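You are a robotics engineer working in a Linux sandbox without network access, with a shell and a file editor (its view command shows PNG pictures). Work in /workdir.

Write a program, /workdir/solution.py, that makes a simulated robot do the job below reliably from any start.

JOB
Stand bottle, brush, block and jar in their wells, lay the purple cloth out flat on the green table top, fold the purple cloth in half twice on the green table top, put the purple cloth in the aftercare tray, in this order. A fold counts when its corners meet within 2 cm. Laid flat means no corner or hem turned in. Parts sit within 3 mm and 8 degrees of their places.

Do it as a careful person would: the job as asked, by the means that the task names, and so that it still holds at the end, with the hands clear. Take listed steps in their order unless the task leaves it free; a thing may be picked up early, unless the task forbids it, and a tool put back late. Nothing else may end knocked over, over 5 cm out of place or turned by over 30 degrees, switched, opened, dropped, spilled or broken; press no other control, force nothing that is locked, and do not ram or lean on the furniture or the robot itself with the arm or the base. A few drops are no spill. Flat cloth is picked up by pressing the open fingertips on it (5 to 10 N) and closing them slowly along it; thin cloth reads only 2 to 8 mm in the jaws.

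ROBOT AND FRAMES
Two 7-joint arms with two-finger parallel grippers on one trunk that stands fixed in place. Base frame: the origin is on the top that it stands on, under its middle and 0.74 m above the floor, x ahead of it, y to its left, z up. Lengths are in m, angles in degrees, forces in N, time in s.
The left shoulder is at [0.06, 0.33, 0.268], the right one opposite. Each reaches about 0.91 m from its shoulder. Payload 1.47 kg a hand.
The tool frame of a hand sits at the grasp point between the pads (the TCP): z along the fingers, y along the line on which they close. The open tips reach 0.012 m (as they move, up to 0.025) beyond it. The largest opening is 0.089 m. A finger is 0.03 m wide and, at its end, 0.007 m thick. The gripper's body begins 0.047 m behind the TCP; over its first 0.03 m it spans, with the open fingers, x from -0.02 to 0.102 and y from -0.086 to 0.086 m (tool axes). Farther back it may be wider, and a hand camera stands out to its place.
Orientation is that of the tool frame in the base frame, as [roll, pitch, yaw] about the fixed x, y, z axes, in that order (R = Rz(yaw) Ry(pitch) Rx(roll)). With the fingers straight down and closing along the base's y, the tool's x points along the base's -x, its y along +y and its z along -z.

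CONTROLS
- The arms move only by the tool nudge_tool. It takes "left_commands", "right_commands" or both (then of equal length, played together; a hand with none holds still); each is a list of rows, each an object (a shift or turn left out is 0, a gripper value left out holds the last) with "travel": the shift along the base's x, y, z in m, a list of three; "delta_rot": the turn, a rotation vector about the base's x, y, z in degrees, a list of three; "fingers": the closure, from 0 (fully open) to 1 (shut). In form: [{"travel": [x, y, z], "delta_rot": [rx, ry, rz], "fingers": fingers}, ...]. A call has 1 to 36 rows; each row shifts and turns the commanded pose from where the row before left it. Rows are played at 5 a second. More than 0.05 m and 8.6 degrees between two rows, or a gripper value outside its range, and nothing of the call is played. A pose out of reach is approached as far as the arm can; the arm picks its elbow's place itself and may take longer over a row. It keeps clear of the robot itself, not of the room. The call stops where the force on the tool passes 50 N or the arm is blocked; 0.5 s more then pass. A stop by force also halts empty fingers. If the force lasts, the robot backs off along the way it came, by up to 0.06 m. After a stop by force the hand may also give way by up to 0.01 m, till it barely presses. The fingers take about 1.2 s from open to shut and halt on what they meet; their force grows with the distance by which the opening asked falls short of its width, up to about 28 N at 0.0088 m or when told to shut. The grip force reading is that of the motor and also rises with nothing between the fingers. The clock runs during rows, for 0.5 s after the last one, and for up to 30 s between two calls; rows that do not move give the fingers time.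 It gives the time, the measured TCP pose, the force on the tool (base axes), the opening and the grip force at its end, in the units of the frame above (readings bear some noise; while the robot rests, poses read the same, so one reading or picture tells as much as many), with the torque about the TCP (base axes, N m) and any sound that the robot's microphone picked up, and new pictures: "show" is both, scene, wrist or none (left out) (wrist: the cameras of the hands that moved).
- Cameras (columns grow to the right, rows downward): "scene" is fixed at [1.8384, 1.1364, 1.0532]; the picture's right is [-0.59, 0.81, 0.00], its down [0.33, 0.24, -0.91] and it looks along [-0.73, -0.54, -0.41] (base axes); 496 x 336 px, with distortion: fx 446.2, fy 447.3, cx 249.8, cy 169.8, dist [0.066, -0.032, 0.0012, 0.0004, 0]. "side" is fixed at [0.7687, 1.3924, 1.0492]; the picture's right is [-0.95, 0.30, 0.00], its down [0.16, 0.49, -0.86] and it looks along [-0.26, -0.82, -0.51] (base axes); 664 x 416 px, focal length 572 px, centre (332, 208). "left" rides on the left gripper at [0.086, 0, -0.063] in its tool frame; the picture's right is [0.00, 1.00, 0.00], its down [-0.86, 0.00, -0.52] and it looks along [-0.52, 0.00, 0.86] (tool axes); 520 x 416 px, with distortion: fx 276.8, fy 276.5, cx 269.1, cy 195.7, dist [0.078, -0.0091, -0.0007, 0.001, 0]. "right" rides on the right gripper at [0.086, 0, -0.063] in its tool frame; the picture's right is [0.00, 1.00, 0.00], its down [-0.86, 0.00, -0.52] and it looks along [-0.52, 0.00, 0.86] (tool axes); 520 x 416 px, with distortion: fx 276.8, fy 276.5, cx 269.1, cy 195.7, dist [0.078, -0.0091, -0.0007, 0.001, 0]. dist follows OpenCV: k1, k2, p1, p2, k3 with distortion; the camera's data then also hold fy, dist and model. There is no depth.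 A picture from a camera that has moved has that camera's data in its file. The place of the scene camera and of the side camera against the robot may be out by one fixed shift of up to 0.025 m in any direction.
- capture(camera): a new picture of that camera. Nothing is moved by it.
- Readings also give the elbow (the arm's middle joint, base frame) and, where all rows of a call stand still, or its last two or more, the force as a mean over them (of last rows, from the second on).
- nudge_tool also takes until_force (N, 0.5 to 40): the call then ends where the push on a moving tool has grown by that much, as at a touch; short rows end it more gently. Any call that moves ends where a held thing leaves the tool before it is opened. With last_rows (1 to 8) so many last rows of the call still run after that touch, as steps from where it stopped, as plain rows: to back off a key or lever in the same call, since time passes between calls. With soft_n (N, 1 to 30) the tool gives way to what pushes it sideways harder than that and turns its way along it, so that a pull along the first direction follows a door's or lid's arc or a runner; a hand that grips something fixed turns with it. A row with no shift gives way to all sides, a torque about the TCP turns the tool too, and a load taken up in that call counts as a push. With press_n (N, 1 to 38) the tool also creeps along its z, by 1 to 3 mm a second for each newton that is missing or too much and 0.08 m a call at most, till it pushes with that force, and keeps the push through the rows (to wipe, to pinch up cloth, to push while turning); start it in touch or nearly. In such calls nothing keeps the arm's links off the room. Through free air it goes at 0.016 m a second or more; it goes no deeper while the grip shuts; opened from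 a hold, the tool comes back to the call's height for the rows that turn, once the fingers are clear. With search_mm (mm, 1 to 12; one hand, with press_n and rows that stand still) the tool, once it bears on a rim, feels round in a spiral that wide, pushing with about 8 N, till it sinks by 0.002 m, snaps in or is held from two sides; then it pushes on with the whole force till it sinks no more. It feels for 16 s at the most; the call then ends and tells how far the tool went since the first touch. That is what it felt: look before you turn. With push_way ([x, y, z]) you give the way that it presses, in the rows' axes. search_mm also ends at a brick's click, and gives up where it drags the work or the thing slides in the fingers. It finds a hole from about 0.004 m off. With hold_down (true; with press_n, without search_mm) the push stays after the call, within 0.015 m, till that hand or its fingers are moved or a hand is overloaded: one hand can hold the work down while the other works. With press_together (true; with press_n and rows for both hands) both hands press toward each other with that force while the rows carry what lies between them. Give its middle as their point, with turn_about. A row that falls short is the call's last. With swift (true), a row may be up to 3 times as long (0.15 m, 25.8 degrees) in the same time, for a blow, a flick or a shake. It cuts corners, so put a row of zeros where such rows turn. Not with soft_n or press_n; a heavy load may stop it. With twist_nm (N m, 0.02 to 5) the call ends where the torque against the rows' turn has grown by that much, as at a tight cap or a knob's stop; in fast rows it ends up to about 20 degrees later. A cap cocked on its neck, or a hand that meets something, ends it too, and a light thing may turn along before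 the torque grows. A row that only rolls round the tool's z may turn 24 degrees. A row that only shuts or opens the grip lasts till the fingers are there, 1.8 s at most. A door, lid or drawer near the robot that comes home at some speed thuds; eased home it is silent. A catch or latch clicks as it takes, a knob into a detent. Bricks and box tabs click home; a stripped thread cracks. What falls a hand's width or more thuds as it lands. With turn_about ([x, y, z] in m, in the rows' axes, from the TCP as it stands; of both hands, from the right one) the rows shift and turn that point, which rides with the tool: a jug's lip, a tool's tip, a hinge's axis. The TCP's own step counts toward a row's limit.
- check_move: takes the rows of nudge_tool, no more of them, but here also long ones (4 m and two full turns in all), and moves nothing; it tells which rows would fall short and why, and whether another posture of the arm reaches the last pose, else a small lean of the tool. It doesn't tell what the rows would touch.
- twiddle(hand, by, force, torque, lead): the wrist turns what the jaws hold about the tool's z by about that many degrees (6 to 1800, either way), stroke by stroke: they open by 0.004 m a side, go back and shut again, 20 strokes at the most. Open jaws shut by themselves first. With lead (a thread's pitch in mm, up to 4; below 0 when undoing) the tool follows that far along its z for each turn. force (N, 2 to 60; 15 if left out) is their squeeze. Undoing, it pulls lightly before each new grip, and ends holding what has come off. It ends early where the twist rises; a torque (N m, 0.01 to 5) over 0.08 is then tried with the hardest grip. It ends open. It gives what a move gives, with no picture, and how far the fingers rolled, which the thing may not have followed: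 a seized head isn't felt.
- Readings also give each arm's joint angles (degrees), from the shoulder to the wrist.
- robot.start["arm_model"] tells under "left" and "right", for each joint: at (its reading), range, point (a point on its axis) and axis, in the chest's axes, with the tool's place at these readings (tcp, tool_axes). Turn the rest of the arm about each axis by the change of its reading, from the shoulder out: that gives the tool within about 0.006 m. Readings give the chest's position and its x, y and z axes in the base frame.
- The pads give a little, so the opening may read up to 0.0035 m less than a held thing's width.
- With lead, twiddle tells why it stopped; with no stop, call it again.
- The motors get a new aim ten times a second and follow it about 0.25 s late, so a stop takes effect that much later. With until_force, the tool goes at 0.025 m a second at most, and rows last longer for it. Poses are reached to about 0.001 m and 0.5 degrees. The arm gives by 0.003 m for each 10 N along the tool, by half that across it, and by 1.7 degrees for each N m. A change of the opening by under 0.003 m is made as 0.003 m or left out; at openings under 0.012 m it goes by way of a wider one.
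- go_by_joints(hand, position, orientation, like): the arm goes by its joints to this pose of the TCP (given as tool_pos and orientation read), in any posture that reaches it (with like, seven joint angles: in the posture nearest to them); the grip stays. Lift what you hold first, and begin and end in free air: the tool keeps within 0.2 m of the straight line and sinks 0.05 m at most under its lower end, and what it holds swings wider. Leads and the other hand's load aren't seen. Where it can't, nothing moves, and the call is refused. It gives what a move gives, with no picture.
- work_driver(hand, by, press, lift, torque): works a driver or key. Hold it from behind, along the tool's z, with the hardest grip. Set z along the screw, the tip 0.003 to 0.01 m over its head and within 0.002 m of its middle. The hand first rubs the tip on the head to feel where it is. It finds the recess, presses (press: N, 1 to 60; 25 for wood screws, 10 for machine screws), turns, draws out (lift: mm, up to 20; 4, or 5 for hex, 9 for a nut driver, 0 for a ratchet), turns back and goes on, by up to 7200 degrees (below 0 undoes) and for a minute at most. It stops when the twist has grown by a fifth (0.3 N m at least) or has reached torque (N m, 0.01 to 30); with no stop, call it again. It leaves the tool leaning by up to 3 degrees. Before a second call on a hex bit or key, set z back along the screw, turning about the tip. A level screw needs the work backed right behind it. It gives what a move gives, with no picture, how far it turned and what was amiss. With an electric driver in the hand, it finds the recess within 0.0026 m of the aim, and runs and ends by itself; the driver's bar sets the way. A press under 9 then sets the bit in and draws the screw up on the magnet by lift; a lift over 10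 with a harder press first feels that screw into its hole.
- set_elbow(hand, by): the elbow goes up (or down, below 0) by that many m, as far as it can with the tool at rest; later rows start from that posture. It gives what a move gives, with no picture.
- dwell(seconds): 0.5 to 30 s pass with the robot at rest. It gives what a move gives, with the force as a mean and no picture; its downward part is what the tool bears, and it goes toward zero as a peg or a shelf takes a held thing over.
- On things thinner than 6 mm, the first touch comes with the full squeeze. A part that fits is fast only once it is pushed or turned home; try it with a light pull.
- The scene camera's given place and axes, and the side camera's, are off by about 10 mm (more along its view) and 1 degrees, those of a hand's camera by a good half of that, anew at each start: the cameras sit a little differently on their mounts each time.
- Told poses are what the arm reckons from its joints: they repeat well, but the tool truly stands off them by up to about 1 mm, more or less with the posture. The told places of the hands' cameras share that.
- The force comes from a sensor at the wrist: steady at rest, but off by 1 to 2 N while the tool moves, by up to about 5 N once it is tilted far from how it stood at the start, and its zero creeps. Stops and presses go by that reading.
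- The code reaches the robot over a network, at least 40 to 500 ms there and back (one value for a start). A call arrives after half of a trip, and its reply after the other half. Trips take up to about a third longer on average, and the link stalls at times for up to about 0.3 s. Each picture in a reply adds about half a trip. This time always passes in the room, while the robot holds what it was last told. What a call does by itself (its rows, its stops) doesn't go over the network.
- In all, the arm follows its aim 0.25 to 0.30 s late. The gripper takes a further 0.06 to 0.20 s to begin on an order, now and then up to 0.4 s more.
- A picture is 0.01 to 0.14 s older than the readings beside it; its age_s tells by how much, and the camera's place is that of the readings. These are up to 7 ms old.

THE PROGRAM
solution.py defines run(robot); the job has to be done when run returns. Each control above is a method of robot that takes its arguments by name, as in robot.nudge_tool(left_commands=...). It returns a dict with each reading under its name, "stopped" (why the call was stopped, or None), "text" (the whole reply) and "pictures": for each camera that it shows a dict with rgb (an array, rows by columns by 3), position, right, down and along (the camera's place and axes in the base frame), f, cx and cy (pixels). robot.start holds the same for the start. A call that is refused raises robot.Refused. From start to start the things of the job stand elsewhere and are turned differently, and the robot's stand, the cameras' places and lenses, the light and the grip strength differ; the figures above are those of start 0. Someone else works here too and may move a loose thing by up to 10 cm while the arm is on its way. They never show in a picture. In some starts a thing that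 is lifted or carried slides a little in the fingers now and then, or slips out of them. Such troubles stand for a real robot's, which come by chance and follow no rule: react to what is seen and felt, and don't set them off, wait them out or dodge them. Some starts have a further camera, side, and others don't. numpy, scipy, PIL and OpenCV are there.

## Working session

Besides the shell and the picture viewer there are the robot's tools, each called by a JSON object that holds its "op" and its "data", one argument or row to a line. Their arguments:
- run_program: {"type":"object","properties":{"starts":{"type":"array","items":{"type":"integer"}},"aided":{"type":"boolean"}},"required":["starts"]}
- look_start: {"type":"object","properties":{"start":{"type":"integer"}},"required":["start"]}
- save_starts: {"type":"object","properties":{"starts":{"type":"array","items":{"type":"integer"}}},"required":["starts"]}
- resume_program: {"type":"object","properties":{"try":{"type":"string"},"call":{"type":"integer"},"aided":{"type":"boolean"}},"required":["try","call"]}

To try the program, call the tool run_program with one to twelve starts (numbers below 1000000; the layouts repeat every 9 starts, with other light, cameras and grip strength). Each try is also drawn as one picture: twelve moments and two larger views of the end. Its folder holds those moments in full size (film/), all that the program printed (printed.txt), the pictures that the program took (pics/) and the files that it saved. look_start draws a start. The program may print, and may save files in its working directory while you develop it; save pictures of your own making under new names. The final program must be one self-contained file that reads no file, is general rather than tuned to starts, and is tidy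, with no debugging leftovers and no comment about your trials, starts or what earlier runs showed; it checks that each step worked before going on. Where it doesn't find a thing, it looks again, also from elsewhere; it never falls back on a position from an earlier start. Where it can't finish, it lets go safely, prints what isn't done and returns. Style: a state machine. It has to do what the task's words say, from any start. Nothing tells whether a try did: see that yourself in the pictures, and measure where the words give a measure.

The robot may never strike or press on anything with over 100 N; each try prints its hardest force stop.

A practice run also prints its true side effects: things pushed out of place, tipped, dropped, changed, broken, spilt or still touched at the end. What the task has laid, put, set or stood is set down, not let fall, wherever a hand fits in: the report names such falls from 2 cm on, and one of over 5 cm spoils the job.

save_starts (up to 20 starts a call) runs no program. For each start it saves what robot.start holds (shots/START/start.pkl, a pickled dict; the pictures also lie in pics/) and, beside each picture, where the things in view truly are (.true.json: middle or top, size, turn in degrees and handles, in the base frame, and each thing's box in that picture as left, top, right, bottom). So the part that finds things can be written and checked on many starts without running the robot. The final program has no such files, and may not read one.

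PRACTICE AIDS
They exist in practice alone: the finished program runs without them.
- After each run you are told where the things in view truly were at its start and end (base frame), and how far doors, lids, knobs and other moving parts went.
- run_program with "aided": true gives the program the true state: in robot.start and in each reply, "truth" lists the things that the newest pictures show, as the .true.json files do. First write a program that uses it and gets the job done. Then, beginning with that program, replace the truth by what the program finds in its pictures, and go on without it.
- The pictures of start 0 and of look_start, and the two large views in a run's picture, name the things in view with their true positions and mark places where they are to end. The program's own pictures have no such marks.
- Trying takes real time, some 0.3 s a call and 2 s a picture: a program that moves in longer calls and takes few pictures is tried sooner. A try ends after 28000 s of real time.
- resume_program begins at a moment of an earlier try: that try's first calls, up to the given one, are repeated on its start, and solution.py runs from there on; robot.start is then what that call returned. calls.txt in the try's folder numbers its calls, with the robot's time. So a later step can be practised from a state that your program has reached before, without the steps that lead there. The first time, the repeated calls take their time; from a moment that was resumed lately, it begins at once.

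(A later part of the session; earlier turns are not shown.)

View /workdir/tmp/m_scene.png

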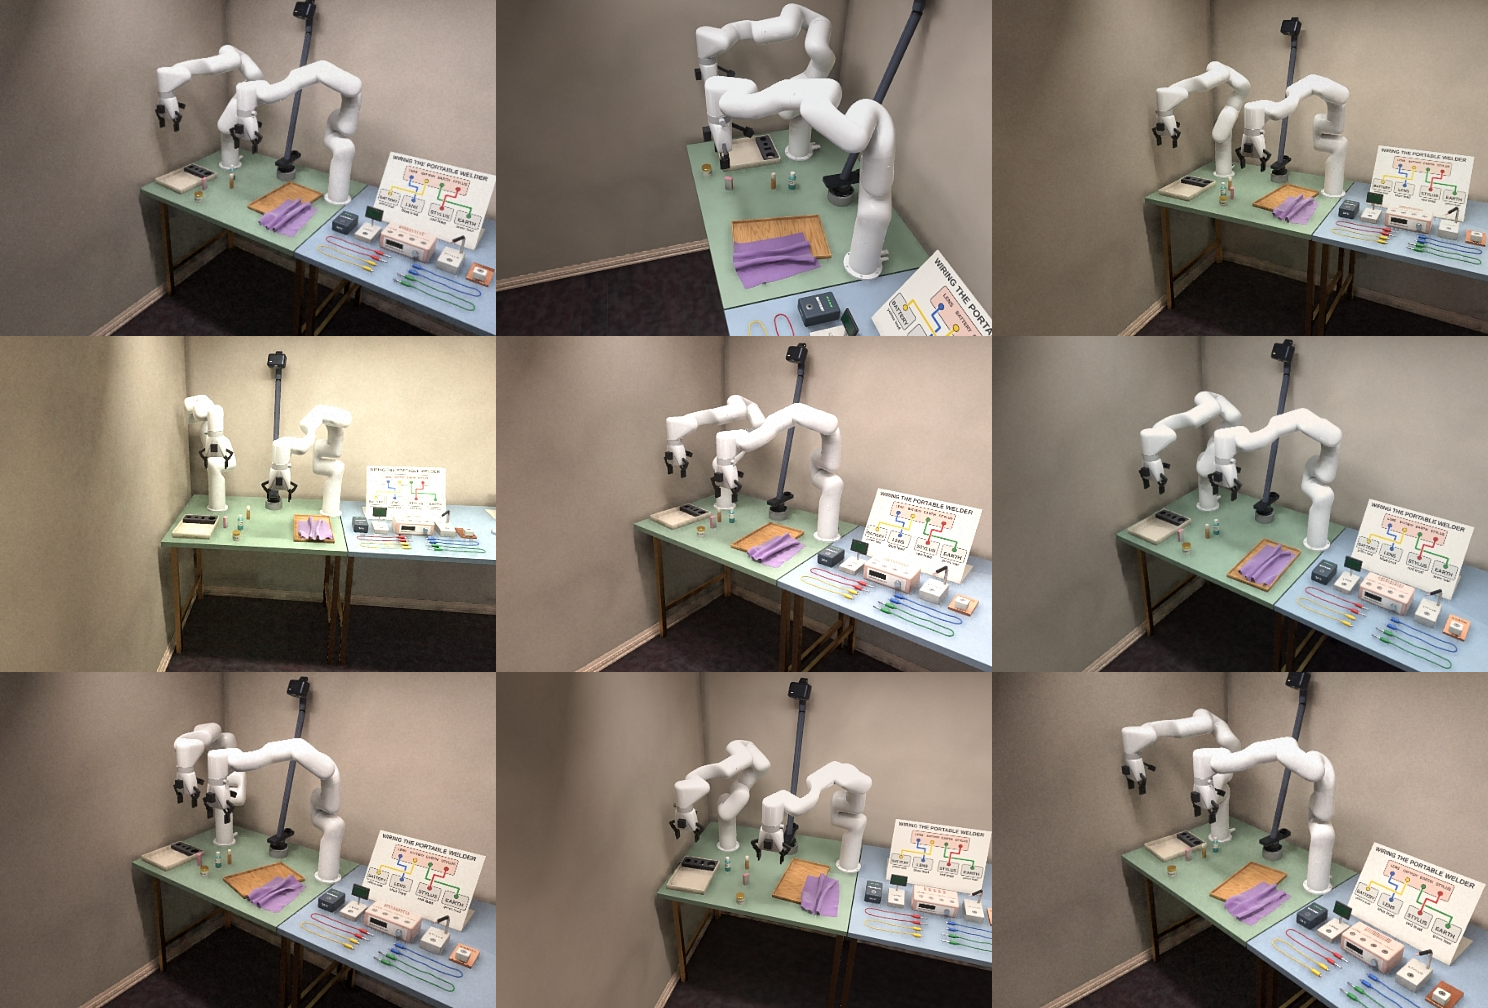

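View /workdir/tmp/m_left.png

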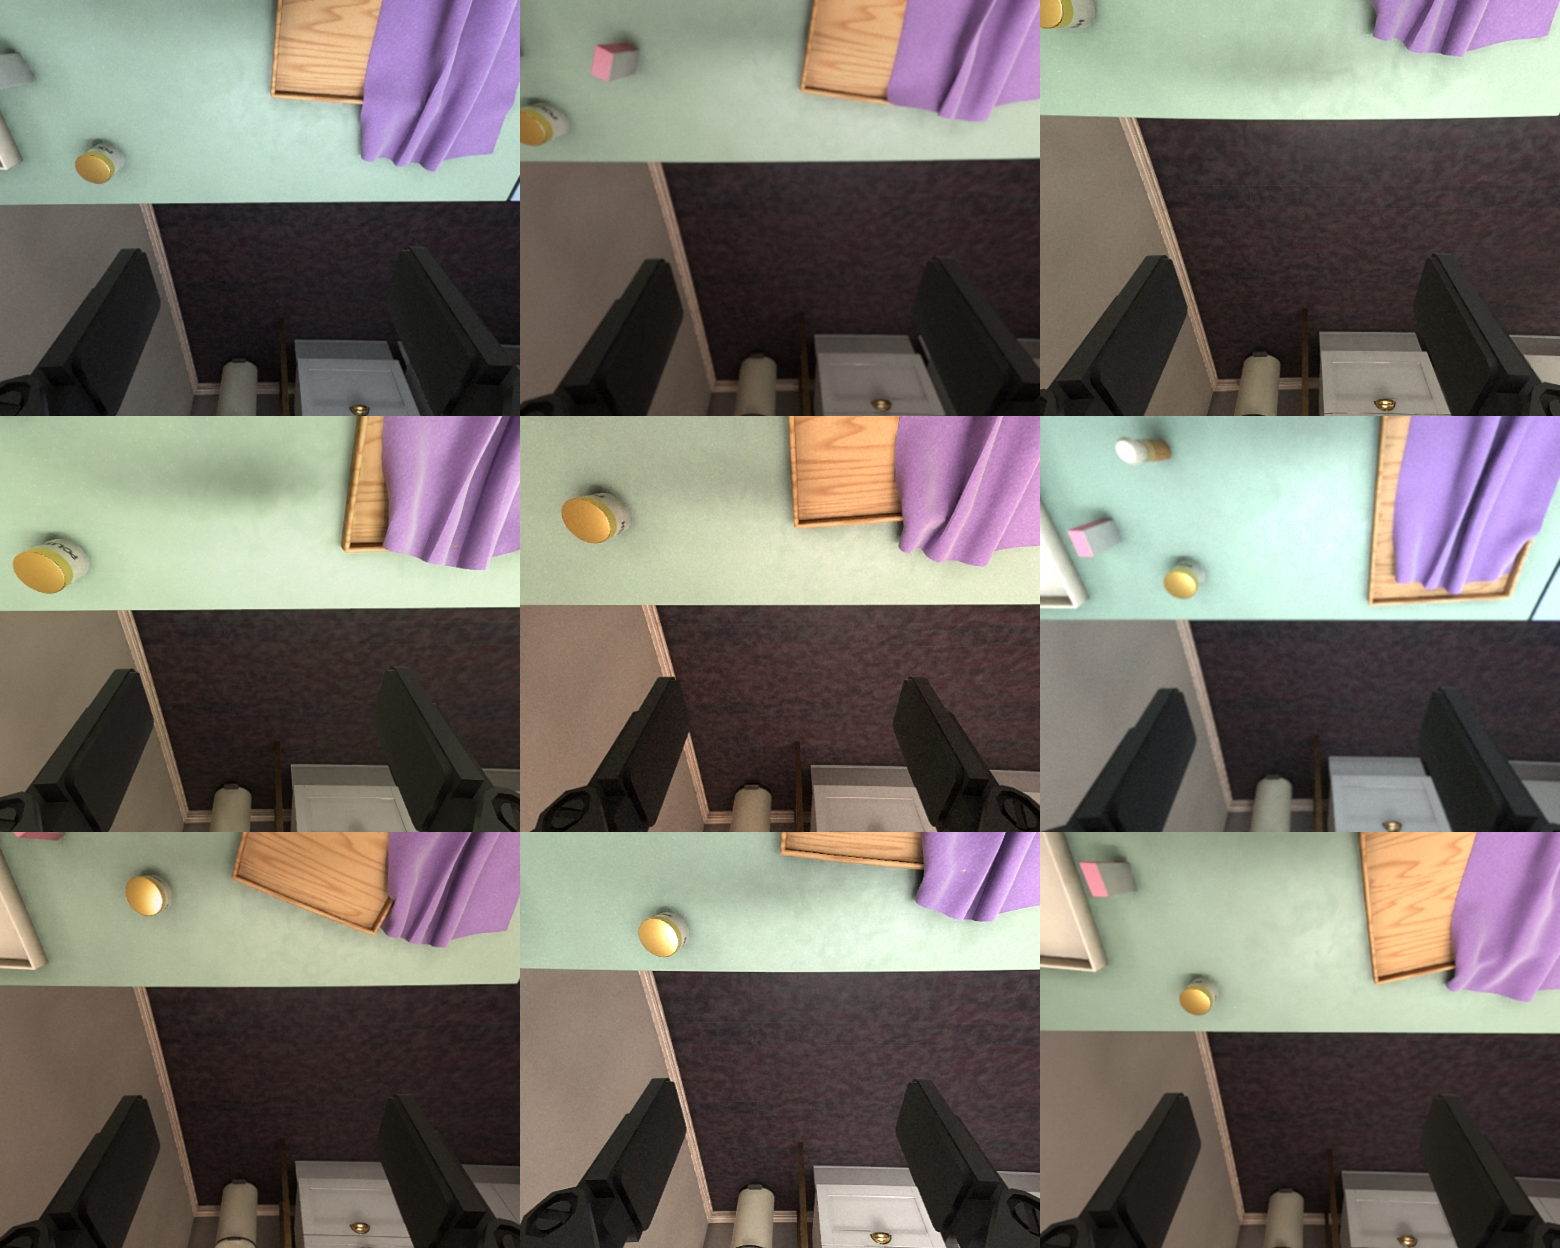

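View /workdir/tmp/m_side.png

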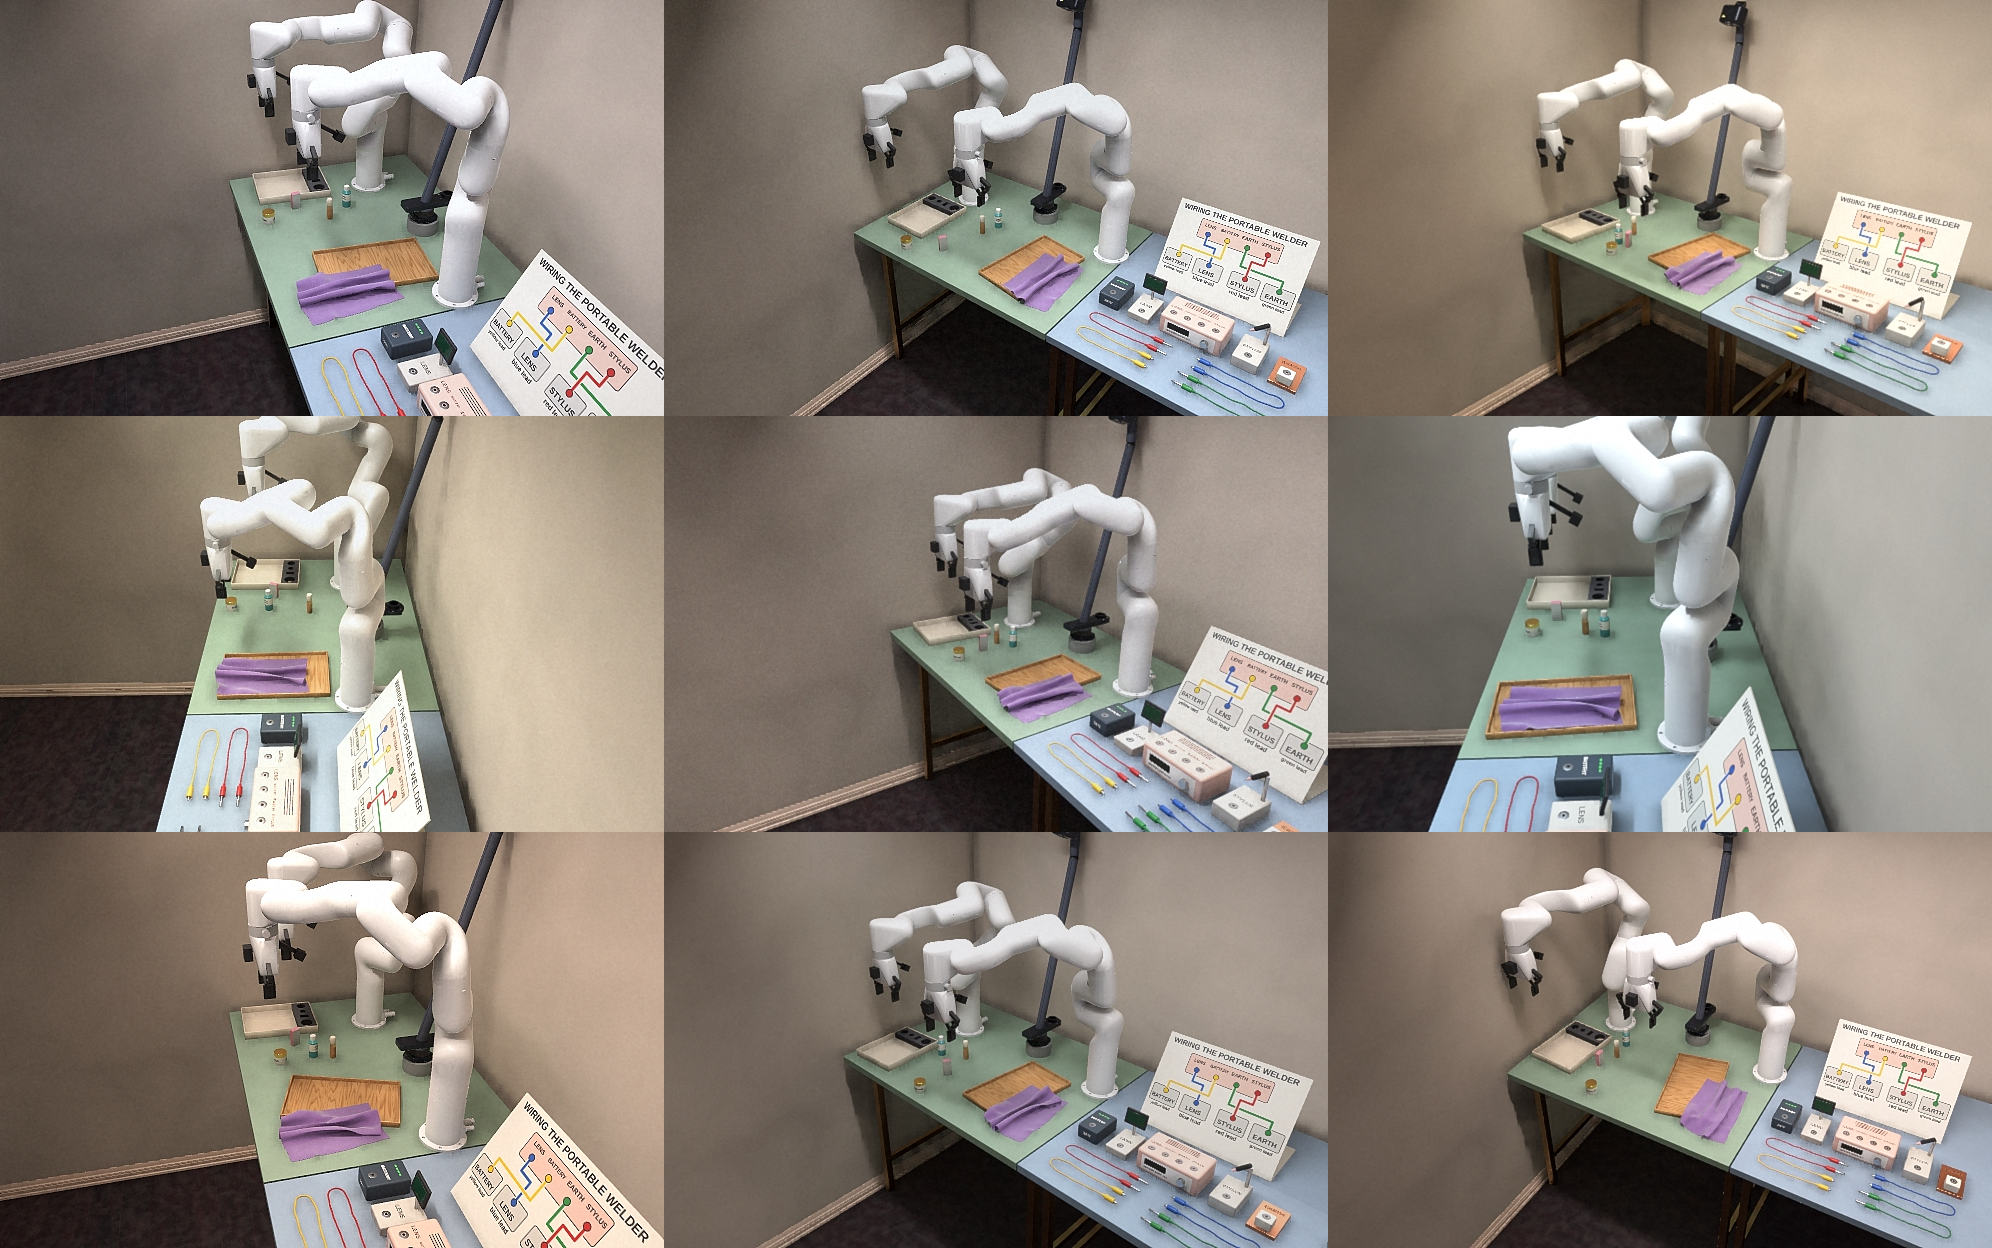

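```bash
cd /workdir; mkdir -p dev; cat > dev/base0.py <<'E'
import numpy as np, cv2, math, pickle, os, time
from scipy.spatial.transform import Rotation as Rot
DOWN=np.diag([-1.,1.,-1.])
def rz(a): return Rot.from_euler('z',a,degrees=True).as_matrix()
def ry(a): return Rot.from_euler('y',a,degrees=True).as_matrix()
def rx(a): return Rot.from_euler('x',a,degrees=True).as_matrix()
def ori(yaw=0,tilt=0): return rz(yaw)@ry(tilt)@DOWN
class B:
    def __init__(s,robot):
        s.r=robot; s.last=robot.start; s.n=0
    def pose(s,h):
        return np.array(s.last[h+'_tool_pos']),Rot.from_euler('xyz',s.last[h+'_orientation'],degrees=True).as_matrix()
    def rows(s,h,p,R,step=0.04,n=None):
        p0,R0=s.pose(h)
        d=np.array(p)-p0; rv=Rot.from_matrix(R@R0.T).as_rotvec(degrees=True)
        n=n or max(1,int(np.ceil(max(np.linalg.norm(d)/step,np.linalg.norm(rv)/8))))
        return [{'travel':(d/n).tolist(),'delta_rot':(rv/n).tolist()} for _ in range(n)]
    def go(s,h,p,R,step=0.04,f=None,**k):
        rows=s.rows(h,p,R,step)
        if f is not None: rows[0]['fingers']=f
        return s.nudge(**{h+'_commands':rows},**k)
    def nudge(s,**k):
        s.last=s.r.nudge_tool(**k)
        if s.last['stopped']: print('STOP',s.last['stopped'])
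        return s.last
    def snap(s,cam,tag=''):
        r=s.r.capture(camera=cam)
        s.n+=1
        pickle.dump(r,open(f'snap{s.n:02d}_{cam}{tag}.pkl','wb'))
        return r
E
cat dev/base0.py > solution.py; cat >> solution.py <<'E'
def run(robot):
    b=B(robot)
    t=time.time()
    print(os.getcwd(), os.listdir('.'), os.path.exists('/workdir/dev'))
    print([a for a in dir(robot) if not a.startswith('_')])
    r=b.go('left',[0.30,0.2,0.30],ori(0,31.3)); print(r['text']); print(list(r.keys()))
    r=b.snap('left'); print(r['text'])
    r=b.go('right',[0.36,-0.25,0.30],ori(0,31.3)); print(r['text'])
    b.snap('right')
    r=b.go('right',[0.28,-0.39,0.14],ori(0,31.3)); print(r['text'])
    b.snap('right')
    r=b.go('right',[0.28,-0.39,0.10],ori(0,0)); print(r['text'])
    b.snap('right')
    r=b.go('right',[0.30,-0.19,0.16],ori(0,0)); print(r['text'])
    b.snap('right')
    r=b.go('right',[0.42,-0.19,0.14],ori(0,0)); print(r['text'])
    b.snap('right')
    print(time.time()-t)
E
```

```text
(no output)
```

{"op": "run_program", "data": {
  "starts": [0],
  "aided": true
}}

```text
start 0: the program ran to its end; ended at 11 s after 12 calls; force stops 0; side effects: none; picture: runs/002_start0/film.png
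truly, at the start (base frame, m): aftercare tray middle [0.339, -0.394, 0.014], turned 86.0 degrees; chain wash bottle middle [0.187, -0.213, 0.04], turned 103.0 degrees; chain brush middle [0.267, -0.153, 0.038], turned 98.0 degrees; buffing block middle [0.357, -0.254, 0.03], turned 100.0 degrees; polish jar middle [0.466, -0.193, 0.021], turned 91.0 degrees; purple cloth middle [0.341, 0.232, 0.013], its own corners [[0.457, 0.168, 0.001], [0.467, 0.328, 0.003], [0.196, 0.3, 0.001], [0.206, 0.143, 0.007]], 62% lying open; green table top top [0.185, -0.072, 0.0], turned -90.0 degrees; aftercare tray top [0.371, -0.396, 0.004], turned -94.0 degrees; wooden tray middle [0.228, 0.145, 0.009], turned 85.0 degrees
truly, at the end (base frame, m): aftercare tray middle [0.339, -0.394, 0.014], turned 86.0 degrees; chain wash bottle middle [0.187, -0.213, 0.04], turned 103.0 degrees; chain brush middle [0.267, -0.153, 0.038], turned 98.0 degrees; buffing block middle [0.357, -0.254, 0.03], turned 100.0 degrees; polish jar middle [0.466, -0.193, 0.021], turned 91.0 degrees; purple cloth middle [0.341, 0.232, 0.013], its own corners [[0.457, 0.168, 0.001], [0.467, 0.328, 0.003], [0.196, 0.3, 0.001], [0.206, 0.143, 0.007]], 62% lying open; green table top top [0.185, -0.072, 0.0], turned -90.0 degrees; aftercare tray top [0.371, -0.396, 0.004], turned -94.0 degrees; wooden tray middle [0.228, 0.145, 0.009], turned 85.0 degrees; battery pack middle [0.27, 0.468, 0.025], turned 90.0 degrees
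[0.0781, -0.1953, 0.5331]
right joints allow a turn about the tool's z of: [80.0, -340.0]
chest position: [-0.0, 0.0, 0.268]
chest axes: [[1.0, 0.0, 0.0], [0.0, 1.0, 0.0], [0.0, 0.0, 1.0]]
time_s: 7.3
left_tool_pos: [0.2998, 0.1999, 0.2998]
left_orientation: [-179.9, -31.3, 179.8]
left_force: [-0.2, 0.1, 0.2]
left_moment: [-0.03, -0.09, -0.02]
left_grip_width: 0.0888
left_grip_force: 0.0
left_joint angles: [29.6, -15.5, -9.3, 120.8, 8.6, 103.8, -159.0]
left_elbow: [0.0391, 0.351, 0.5639]
right_tool_pos: [0.2805, -0.3902, 0.1004]
right_orientation: [-179.8, 0.3, -179.9]
right_force: [-0.1, 0.1, 0.4]
right_moment: [-0.01, -0.02, 0.0]
right_grip_width: 0.0888
right_grip_force: 0.1
right_joint angles: [-52.9, -52.3, 45.8, 171.4, 41.8, 58.1, 134.2]
right_elbow: [-0.0359, -0.14, 0.4759]
right joints allow a turn about the tool's z of: [30.0, -360.0]
chest position: [-0.0, 0.0, 0.268]
chest axes: [[1.0, 0.0, 0.0], [0.0, 1.0, 0.0], [0.0, 0.0, 1.0]]
time_s: 9.3
left_tool_pos: [0.2998, 0.1999, 0.2999]
left_orientation: [-180.0, -31.2, 179.8]
left_force: [-0.1, 0.2, 0.1]
left_moment: [-0.04, -0.08, -0.01]
left_grip_width: 0.0888
left_grip_force: 0.0
left_joint angles: [29.6, -15.6, -9.2, 120.8, 8.6, 103.8, -159.0]
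left_elbow: [0.039, 0.3518, 0.5639]
right_tool_pos: [0.2994, -0.1884, 0.1601]
right_orientation: [-179.8, 0.0, 179.7]
right_force: [0.1, -0.4, 0.2]
right_moment: [0.07, 0.0, 0.0]
right_grip_width: 0.0888
right_grip_force: 0.1
right_joint angles: [-33.3, -63.9, 56.5, 155.0, 49.5, 79.0, 168.1]
right_elbow: [-0.1247, -0.156, 0.423]
right joints allow a turn about the tool's z of: [20.0, -360.0]
chest position: [-0.0, 0.0, 0.268]
chest axes: [[1.0, 0.0, 0.0], [0.0, 1.0, 0.0], [0.0, 0.0, 1.0]]
time_s: 10.9
left_tool_pos: [0.2998, 0.1999, 0.2999]
left_orientation: [-179.9, -31.2, 179.8]
left_force: [-0.2, 0.3, 0.1]
left_moment: [-0.05, -0.09, -0.01]
left_grip_width: 0.0888
left_grip_force: 0.1
left_joint angles: [29.6, -15.6, -9.2, 120.8, 8.6, 103.8, -159.0]
left_elbow: [0.039, 0.3518, 0.5639]
right_tool_pos: [0.4205, -0.1907, 0.1392]
right_orientation: [179.8, -0.4, 179.8]
right_force: [0.1, 0.0, 0.4]
right_moment: [0.01, 0.01, 0.0]
right_grip_width: 0.0888
right_grip_force: 0.1
right_joint angles: [-63.0, -45.8, 76.9, 137.9, 50.0, 66.3, 162.9]
right_elbow: [0.0141, -0.1272, 0.4812]
right joints allow a turn about the tool's z of: [20.0, -360.0]
chest position: [-0.0, 0.0, 0.268]
chest axes: [[1.0, 0.0, 0.0], [0.0, 1.0, 0.0], [0.0, 0.0, 1.0]]
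10.593271493911743
```

```bash
cd /workdir; ls runs/* runs/*/*/; head -40 runs/002_start0/printed.txt; cat runs/002_start0/calls.txt
cat > dev/mont.py <<'E'
import sys,cv2,numpy as np
def mont(ims,cols,out,scale=1):
    h=max(i.shape[0] for i in ims);w=max(i.shape[1] for i in ims)
    ims=[cv2.copyMakeBorder(i,0,h-i.shape[0],0,w-i.shape[1],0) for i in ims]
    while len(ims)%cols: ims.append(np.zeros_like(ims[0]))
    m=np.vstack([np.hstack(ims[i:i+cols]) for i in range(0,len(ims),cols)])
    if scale!=1: m=cv2.resize(m,None,fx=scale,fy=scale,interpolation=cv2.INTER_AREA if scale<1 else cv2.INTER_CUBIC)
    cv2.imwrite(out,m)
if __name__=='__main__':
    ims=[]
    for f in sys.argv[4:]:
        i=cv2.imread(f); cv2.putText(i,'/'.join(f.split('/')[1::2])[:-4],(4,14),0,0.45,(0,0,255),1); ims.append(i)
    mont(ims,int(sys.argv[2]),sys.argv[1],float(sys.argv[3]))
E
python3 dev/mont.py tmp/a.png 3 1 $(ls runs/002_start0/pics/*.png | grep -v 000_)
```

```text
runs/002_start0:
calls.txt
film
film.png
pics
printed.txt
snap01_left.pkl
snap02_right.pkl
snap03_right.pkl
snap04_right.pkl
snap05_right.pkl
snap06_right.pkl
solution.py

runs/002_start0/film/:
00_0s.png
01_0s.png
02_5s.png
03_5s.png
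04_5s.png
05_5s.png
06_11s.png
07_11s.png
08_11s.png
09_11s.png
10_11s.png
11_11s.png

runs/002_start0/pics/:
000_left.json
000_left.png
000_right.json
000_right.png
000_scene.json
000_scene.png
000_side.json
000_side.png
002_left.json
002_left.png
004_right.json
004_right.png
007_right.json
007_right.png
009_right.json
009_right.png
011_right.json
011_right.png
014_right.json
014_right.png
/workdir/runs/002_start0 ['.link', 'solution.py', 'printed.txt', 'pics'] True
['Refused', 'start']
time_s: 1.6
left_tool_pos: [0.2995, 0.1994, 0.3]
left_orientation: [-179.7, -31.1, 179.7]
left_force: [-0.2, 0.2, 0.5]
left_moment: [-0.04, -0.12, 0.0]
left_grip_width: 0.0888
left_grip_force: 0.0
left_joint angles: [29.6, -15.8, -9.2, 120.9, 8.7, 103.6, -159.0]
left_elbow: [0.0381, 0.3518, 0.564]
right_tool_pos: [0.4051, -0.422, 0.3079]
right_orientation: [-180.0, 0.0, 180.0]
right_force: [0.0, 0.0, -0.1]
right_moment: [0.0, 0.0, 0.0]
right_grip_width: 0.0888
right_grip_force: 0.0
right_joint angles: [-60.9, -30.9, 36.0, 126.3, 17.9, 80.0, 147.9]
right_elbow: [0.0308, -0.2152, 0.5409]
left joints allow a turn about the tool's z of: [20.0, -340.0]
chest position: [-0.0, 0.0, 0.268]
chest axes: [[1.0, 0.0, 0.0], [0.0, 1.0, 0.0], [0.0, 0.0, 1.0]]
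['stopped', 'text', 'time_s', 'left_tool_pos', 'left_orientation', 'left_force', 'left_moment', 'left_grip_width', 'left_grip_force', 'left_joint angles', 'left_elbow', 'right_tool_pos', 'right_orientation', 'right_force', 'right_moment', 'right_grip_width', 'right_grip_force', 'right_joint angles', 'right_elbow', "left joints allow a turn about the tool's z of", 'chest position', 'chest axes', 'truth', 'pictures']
taken
time_s: 3.4
left_tool_pos: [0.2998, 0.1999, 0.2999]
left_orientation: [-179.9, -31.2, 179.8]
left_force: [-0.3, 0.2, 0.1]
left_moment: [-0.03, -0.1, -0.01]
left_grip_width: 0.0888
left_grip_force: 0.0
left_joint angles: [29.6, -15.6, -9.2, 120.8, 8.6, 103.8, -159.0]
left_elbow: [0.0389, 0.3522, 0.5641]
right_tool_pos: [0.3602, -0.249, 0.3003]
right_orientation: [-179.7, -31.1, 179.7]
right_force: [0.6, -0.3, 0.7]
right_moment: [0.07, 0.01, -0.05]
right_grip_width: 0.0888
right_grip_force: 0.2
right_joint angles: [-69.8, -23.0, 68.5, 110.7, 17.6, 109.8, 172.5]
1 1.6 s nudge_tool
2 1.7 s capture
3 3.4 s nudge_tool
4 3.5 s capture
5 5.4 s nudge_tool
6 5.6 s capture
7 7.3 s nudge_tool
8 7.4 s capture
9 9.3 s nudge_tool
10 9.4 s capture
11 10.9 s nudge_tool
12 11.1 s capture
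```

View /workdir/tmp/a.png

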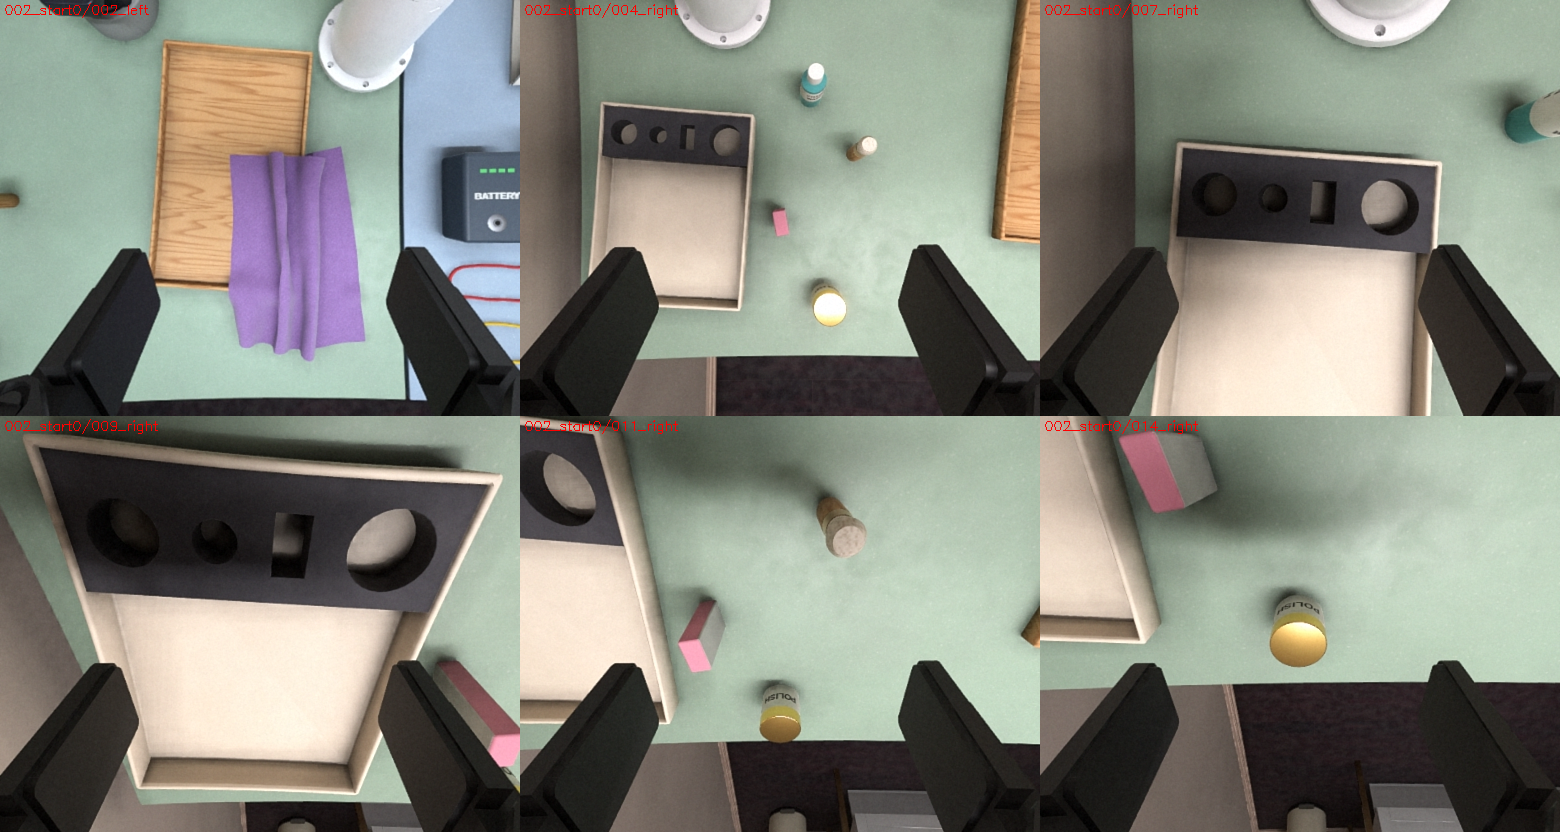

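```bash
cd /workdir; cat > dev/cam0.py <<'E'
import numpy as np,cv2,pickle,json
class Cam:
    def __init__(s,p):
        s.rgb=np.asarray(p['rgb']); s.c=np.array(p['position'],float)
        R=np.array([p['right'],p['down'],p['along']],float).T
        u,_,vt=np.linalg.svd(R); s.R=u@vt
        s.K=np.array([[p['f'],0,p['cx']],[0,p.get('fy',p['f']),p['cy']],[0,0,1.]])
        s.d=np.array(p.get('dist',[0]*5),float)
    def proj(s,P):
        P=np.asarray(P,float); q=(P-s.c)@s.R
        x,y=q[...,0]/q[...,2],q[...,1]/q[...,2]; r2=x*x+y*y
        k1,k2,p1,p2,k3=s.d; g=1+r2*(k1+r2*(k2+r2*k3))
        xd=x*g+2*p1*x*y+p2*(r2+2*x*x); yd=y*g+p1*(r2+2*y*y)+2*p2*x*y
        return np.stack([xd*s.K[0,0]+s.K[0,2],yd*s.K[1,1]+s.K[1,2]],-1)
    def ray(s,uv):
        n=cv2.undistortPoints(np.asarray(uv,float).reshape(-1,1,2),s.K,s.d).reshape(-1,2)
        return np.c_[n,np.ones(len(n))]@s.R.T
    def hit(s,uv,z):
        r=s.ray(uv); return s.c+r*((z-s.c[2])/r[:,2])[:,None]
    def rect(s,x0,x1,y0,y1,z,res):
        X,Y=np.meshgrid(np.arange(x0,x1,res),np.arange(y0,y1,res),indexing='ij')
        uv=s.proj(np.stack([X,Y,0*X+z],-1)).astype(np.float32)
        return cv2.remap(s.rgb,uv[...,0],uv[...,1],cv2.INTER_CUBIC)
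def load(f):
    j=json.load(open(f[:-4]+'.json')); j['rgb']=cv2.imread(f)[...,::-1].copy(); return Cam(j)
E
cat > tmp/t.py <<'E'
import sys;sys.path.insert(0,'dev')
from cam0 import *
from mont import mont
ims=[]
for n in ['004','007','009']:
    c=load(f'runs/002_start0/pics/{n}_right.png')
    im=c.rect(0.19,0.30,-0.51,-0.28,0.028,0.0002)
    im=(255*(im/255.)**0.5).astype(np.uint8)
    ims.append(im[...,::-1].copy())
mont(ims,1,'tmp/a.png')
r=pickle.load(open('runs/002_start0/snap03_right.pkl','rb'));print(r['truth']); print({k:v for k,v in r['pictures']['right'].items() if k!='rgb'})
c=load('runs/002_start0/pics/004_right.png'); print(c.hit([[62,100],[60,340]],0))
c=load('runs/002_start0/pics/007_right.png'); print(c.hit([[93,100],[93,240]],0))
c=load('start0/pics/000_right.png'); print(c.hit([[243,200],[252,380]],-0.74))
E
python3 tmp/t.py
```

```text
[{'name': 'aftercare tray', 'centre': [0.339, -0.394, 0.014], 'size': [0.192, 0.256, 0.028], 'yaw': 86.0, 'tilt': 0, 'foot_top_z': [0.0, 0.028]}, {'name': 'chain wash bottle', 'centre': [0.187, -0.213, 0.04], 'size': [0.03, 0.03, 0.079], 'yaw': 103.0, 'tilt': 0, 'foot_top_z': [0.0, 0.079]}, {'name': 'chain brush', 'centre': [0.267, -0.153, 0.038], 'size': [0.022, 0.022, 0.076], 'yaw': 98.0, 'tilt': 0, 'foot_top_z': [0.0, 0.076]}, {'name': 'buffing block', 'centre': [0.357, -0.254, 0.03], 'size': [0.016, 0.03, 0.06], 'yaw': 100.0, 'tilt': 0, 'foot_top_z': [0.0, 0.06]}, {'name': 'polish jar', 'centre': [0.466, -0.193, 0.021], 'size': [0.041, 0.041, 0.042], 'yaw': 91.0, 'tilt': 0, 'foot_top_z': [0.0, 0.042]}, {'name': 'purple cloth', 'centre': [0.341, 0.232, 0.013], 'corners': [[0.467, 0.156, 0.015], [0.467, 0.328, 0.003], [0.196, 0.3, 0.001], [0.206, 0.143, 0.007]], 'top_z': 0.038, 'own_corners': [[0.457, 0.168, 0.001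], [0.467, 0.328, 0.003], [0.196, 0.3, 0.001], [0.206, 0.143, 0.007]], 'lies_open': 0.62}, {'name': 'green table top', 'top': [0.185, -0.072, 0.0], 'size': [0.895, 0.71], 'yaw': -90.0}, {'name': 'aftercare tray', 'top': [0.371, -0.396, 0.004], 'size': [0.182, 0.182], 'yaw': -94.0}, {'name': 'wooden tray', 'centre': [0.228, 0.145, 0.009], 'size': [0.2, 0.33, 0.018], 'yaw': 85.0, 'tilt': 0, 'foot_top_z': [0.0, 0.018]}, {'name': 'battery pack', 'centre': [0.27, 0.468, 0.025], 'size': [0.072, 0.11, 0.05], 'yaw': 90.0, 'tilt': 0, 'foot_top_z': [0.0, 0.05]}]
{'position': array([ 0.2397, -0.3919,  0.239 ]), 'right': array([-0.0051,  1.    ,  0.0084]), 'down': array([ 1.    ,  0.0052, -0.0081]), 'along': array([-0.0081,  0.0084, -0.9999]), 'f': 276.8, 'cx': 269.1, 'cy': 195.7, 'fy': 276.5, 'dist': array([ 0.078 , -0.0091, -0.0007,  0.001 ,  0.    ]), 'model': 'radial', 'age_s': 0.042}
[[ 0.1877035  -0.53574019  0.        ]
 [ 0.51838882 -0.53566035  0.        ]]
[[ 0.15888509 -0.53694043  0.        ]
 [ 0.27557027 -0.53665994  0.        ]]
[[ 1.01690984 -0.54342907 -0.74      ]
 [ 2.61075335 -0.54729957 -0.74      ]]
```

View /workdir/tmp/a.png

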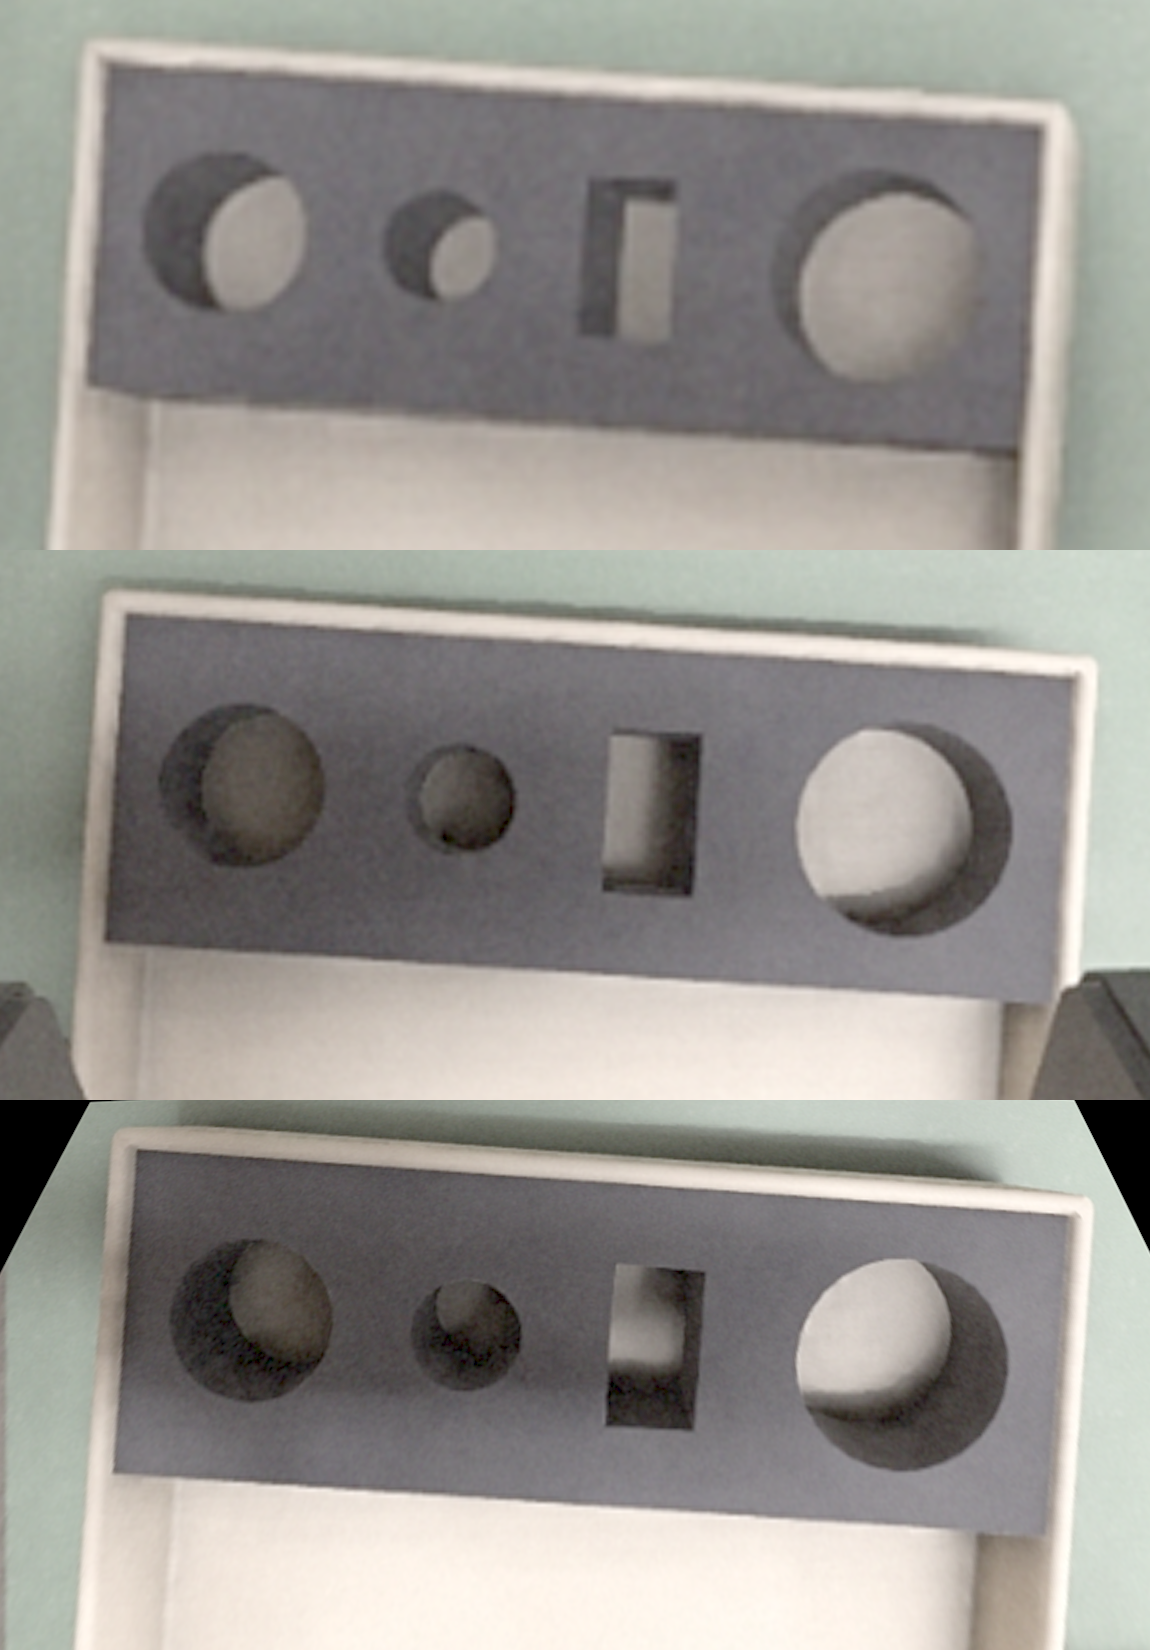

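```bash
cd /workdir; cat dev/base0.py > solution.py; cat >> solution.py <<'E'
def brief(r,h): return (r['time_s'],r[h+'_tool_pos'],r[h+'_orientation'],r[h+'_joint angles'],r[h+'_elbow'])
def run(robot):
    b=B(robot)
    r=b.go('left',[0.35,0.25,0.30],ori(0,0))
    r=b.go('right',[0.38,-0.28,0.22],ori(0,20)); print(brief(r,'right')); b.snap('right')
    r=b.go('right',[0.34,-0.22,0.22],ori(90,25)); print(brief(r,'right')); b.snap('right')
    r=b.go('right',[0.30,-0.28,0.22],ori(180,20)); print(brief(r,'right')); b.snap('right')
    r=b.go('right',[0.32,-0.30,0.22],ori(270,10)); print(brief(r,'right')); b.snap('right')
    r=b.go('right',[0.34,-0.20,0.22],ori(270,25)); print(brief(r,'right')); b.snap('right')
    r=b.go('right',[0.36,-0.20,0.12],ori(270,0)); print(brief(r,'right')); b.snap('right')
    for p in [[0.197,-0.443,0.07],[0.197,-0.40,0.07],[0.197,-0.363,0.06],[0.197,-0.314,0.04],[0.164,-0.109,0.06],[0.176,-0.23,0.06],[0.28,-0.47,0.06]]:
        for yaw in (270,225,180):
            r=robot.check_move(right_commands=b.rows('right',p,ori(yaw,0)))
            print(p,yaw,r['text'][:700].split('time_s')[0]); 
    print(r)
    r=b.go('right',[0.36,-0.20,0.14],ori(270,0)); 
    r=b.go('left',[0.36,0.0,0.2],ori(90,0)); print(brief(r,'left'))
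    r=b.go('left',[0.36,0.0,0.2],ori(0,0)); print(brief(r,'left'))
    b.snap('scene');b.snap('side')
E
```

```text
(no output)
```

{"op": "run_program", "data": {
  "starts": [1],
  "aided": true
}}

```text
start 1: the program ran to its end; ended at 28 s after 39 calls; force stops 0; side effects: none; picture: runs/003_start1/film.png
truly, at the start (base frame, m): aftercare tray middle [0.288, -0.376, 0.014], turned 89.0 degrees; chain wash bottle middle [0.164, -0.109, 0.04], turned 126.0 degrees; chain brush middle [0.238, -0.128, 0.038], turned 94.0 degrees; buffing block middle [0.415, -0.167, 0.03], turned 61.0 degrees; polish jar middle [0.486, -0.286, 0.021], turned 66.0 degrees; purple cloth middle [0.341, 0.232, 0.012], its own corners [[0.458, 0.135, 0.026], [0.464, 0.327, 0.003], [0.195, 0.302, 0.001], [0.205, 0.142, 0.007]], 63% lying open; green table top top [0.185, -0.072, 0.0], turned -90.0 degrees; aftercare tray top [0.32, -0.376, 0.004], turned -91.0 degrees; wooden tray middle [0.299, 0.153, 0.009], turned 81.0 degrees
truly, at the end (base frame, m): aftercare tray middle [0.288, -0.376, 0.014], turned 89.0 degrees; chain wash bottle middle [0.164, -0.109, 0.04], turned 126.0 degrees; chain brush middle [0.238, -0.128, 0.038], turned 94.0 degrees; buffing block middle [0.415, -0.167, 0.03], turned 61.0 degrees; polish jar middle [0.486, -0.286, 0.021], turned 66.0 degrees; purple cloth middle [0.341, 0.232, 0.012], its own corners [[0.458, 0.135, 0.026], [0.464, 0.327, 0.003], [0.195, 0.302, 0.001], [0.205, 0.142, 0.007]], 63% lying open; green table top top [0.185, -0.072, 0.0], turned -90.0 degrees; aftercare tray top [0.32, -0.376, 0.004], turned -91.0 degrees; wooden tray middle [0.299, 0.153, 0.009], turned 81.0 degrees
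reaches the last pose)
[0.28, -0.47, 0.06] 270 every row is in reach
[0.28, -0.47, 0.06] 225 every row is in reach
[0.28, -0.47, 0.06] 180 every row is in reach
{'stopped': None, 'text': 'every row is in reach', 'every row is in reach': '', 'truth': [{'name': 'aftercare tray', 'centre': [0.288, -0.376, 0.014], 'size': [0.192, 0.256, 0.028], 'yaw': 89.0, 'tilt': 0, 'foot_top_z': [0.0, 0.028]}, {'name': 'chain wash bottle', 'centre': [0.164, -0.109, 0.04], 'size': [0.03, 0.03, 0.079], 'yaw': 126.0, 'tilt': 0, 'foot_top_z': [0.0, 0.079]}, {'name': 'chain brush', 'centre': [0.238, -0.128, 0.038], 'size': [0.022, 0.022, 0.076], 'yaw': 94.0, 'tilt': 0, 'foot_top_z': [0.0, 0.076]}, {'name': 'buffing block', 'centre': [0.415, -0.167, 0.03], 'size': [0.016, 0.03, 0.06], 'yaw': 61.0, 'tilt': 0, 'foot_top_z': [0.0, 0.06]}, {'name': 'polish jar', 'centre': [0.486, -0.286, 0.021], 'size': [0.041, 0.041, 0.042], 'yaw': 66.0, 'tilt': 0, 'foot_top_z': [0.0, 0.042]}, {'name': 'purple cloth', 'centre': [0.341, 0.232, 0.012], 'corners': [[0.458, 0.135, 0.026], [0.464, 0.327, 0.003], [0.195, 0.302, 0.001], [0.205, 0.142, 0.007]], 'top_z': 0.037, 'own_corners': [[0.458, 0.135, 0.026], [0.464, 0.327, 0.003], [0.195, 0.302, 0.001], [0.205, 0.142, 0.007]], 'lies_open': 0.63}, {'name': 'green table top', 'top': [0.185, -0.072, 0.0], 'size': [0.895, 0.71], 'yaw': -90.0}, {'name': 'aftercare tray', 'top': [0.32, -0.376, 0.004], 'size': [0.182, 0.182], 'yaw': -91.0}, {'name': 'wooden tray', 'centre': [0.299, 0.153, 0.009], 'size': [0.2, 0.33, 0.018], 'yaw': 81.0, 'tilt': 0, 'foot_top_z': [0.0, 0.018]}, {'name': 'battery pack', 'centre': [0.27, 0.468, 0.025], 'size': [0.072, 0.11, 0.05], 'yaw': 90.0, 'tilt': 0, 'foot_top_z': [0.0, 0.05]}, {'name': 'red lead', 'centre': [0.385, 0.538, 0.003], 'corners':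 [[0.4, 0.449, 0.002], [0.405, 0.639, 0.007], [0.365, 0.639, 0.007], [0.371, 0.449, 0.002]], 'top_z': 0.007}, {'name': 'yellow lead', 'centre': [0.465, 0.538, 0.003], 'corners': [[0.477, 0.452, 0.002], [0.485, 0.639, 0.007], [0.445, 0.639, 0.007], [0.452, 0.451, 0.002]], 'top_z': 0.007}, {'name': 'lens stand', 'centre': [0.269, 0.57, 0.055], 'size': [0.072, 0.112, 0.109], 'yaw': 90.0, 'tilt': 0, 'foot_top_z': [0.0, 0.109]}], 'pictures': {}}
(24.7, [0.3604, -0.0007, 0.2005], [179.9, 0.0, -90.0], [13.2, -3.0, 34.0, 124.5, 2.1, 58.1, -43.9], [0.0808, 0.2951, 0.5631])
(27.8, [0.36, 0.0005, 0.2003], [-179.9, -0.1, -179.9], [16.8, -3.2, 30.4, 124.8, 2.0, 58.0, -133.9], [0.0801, 0.296, 0.563])
```

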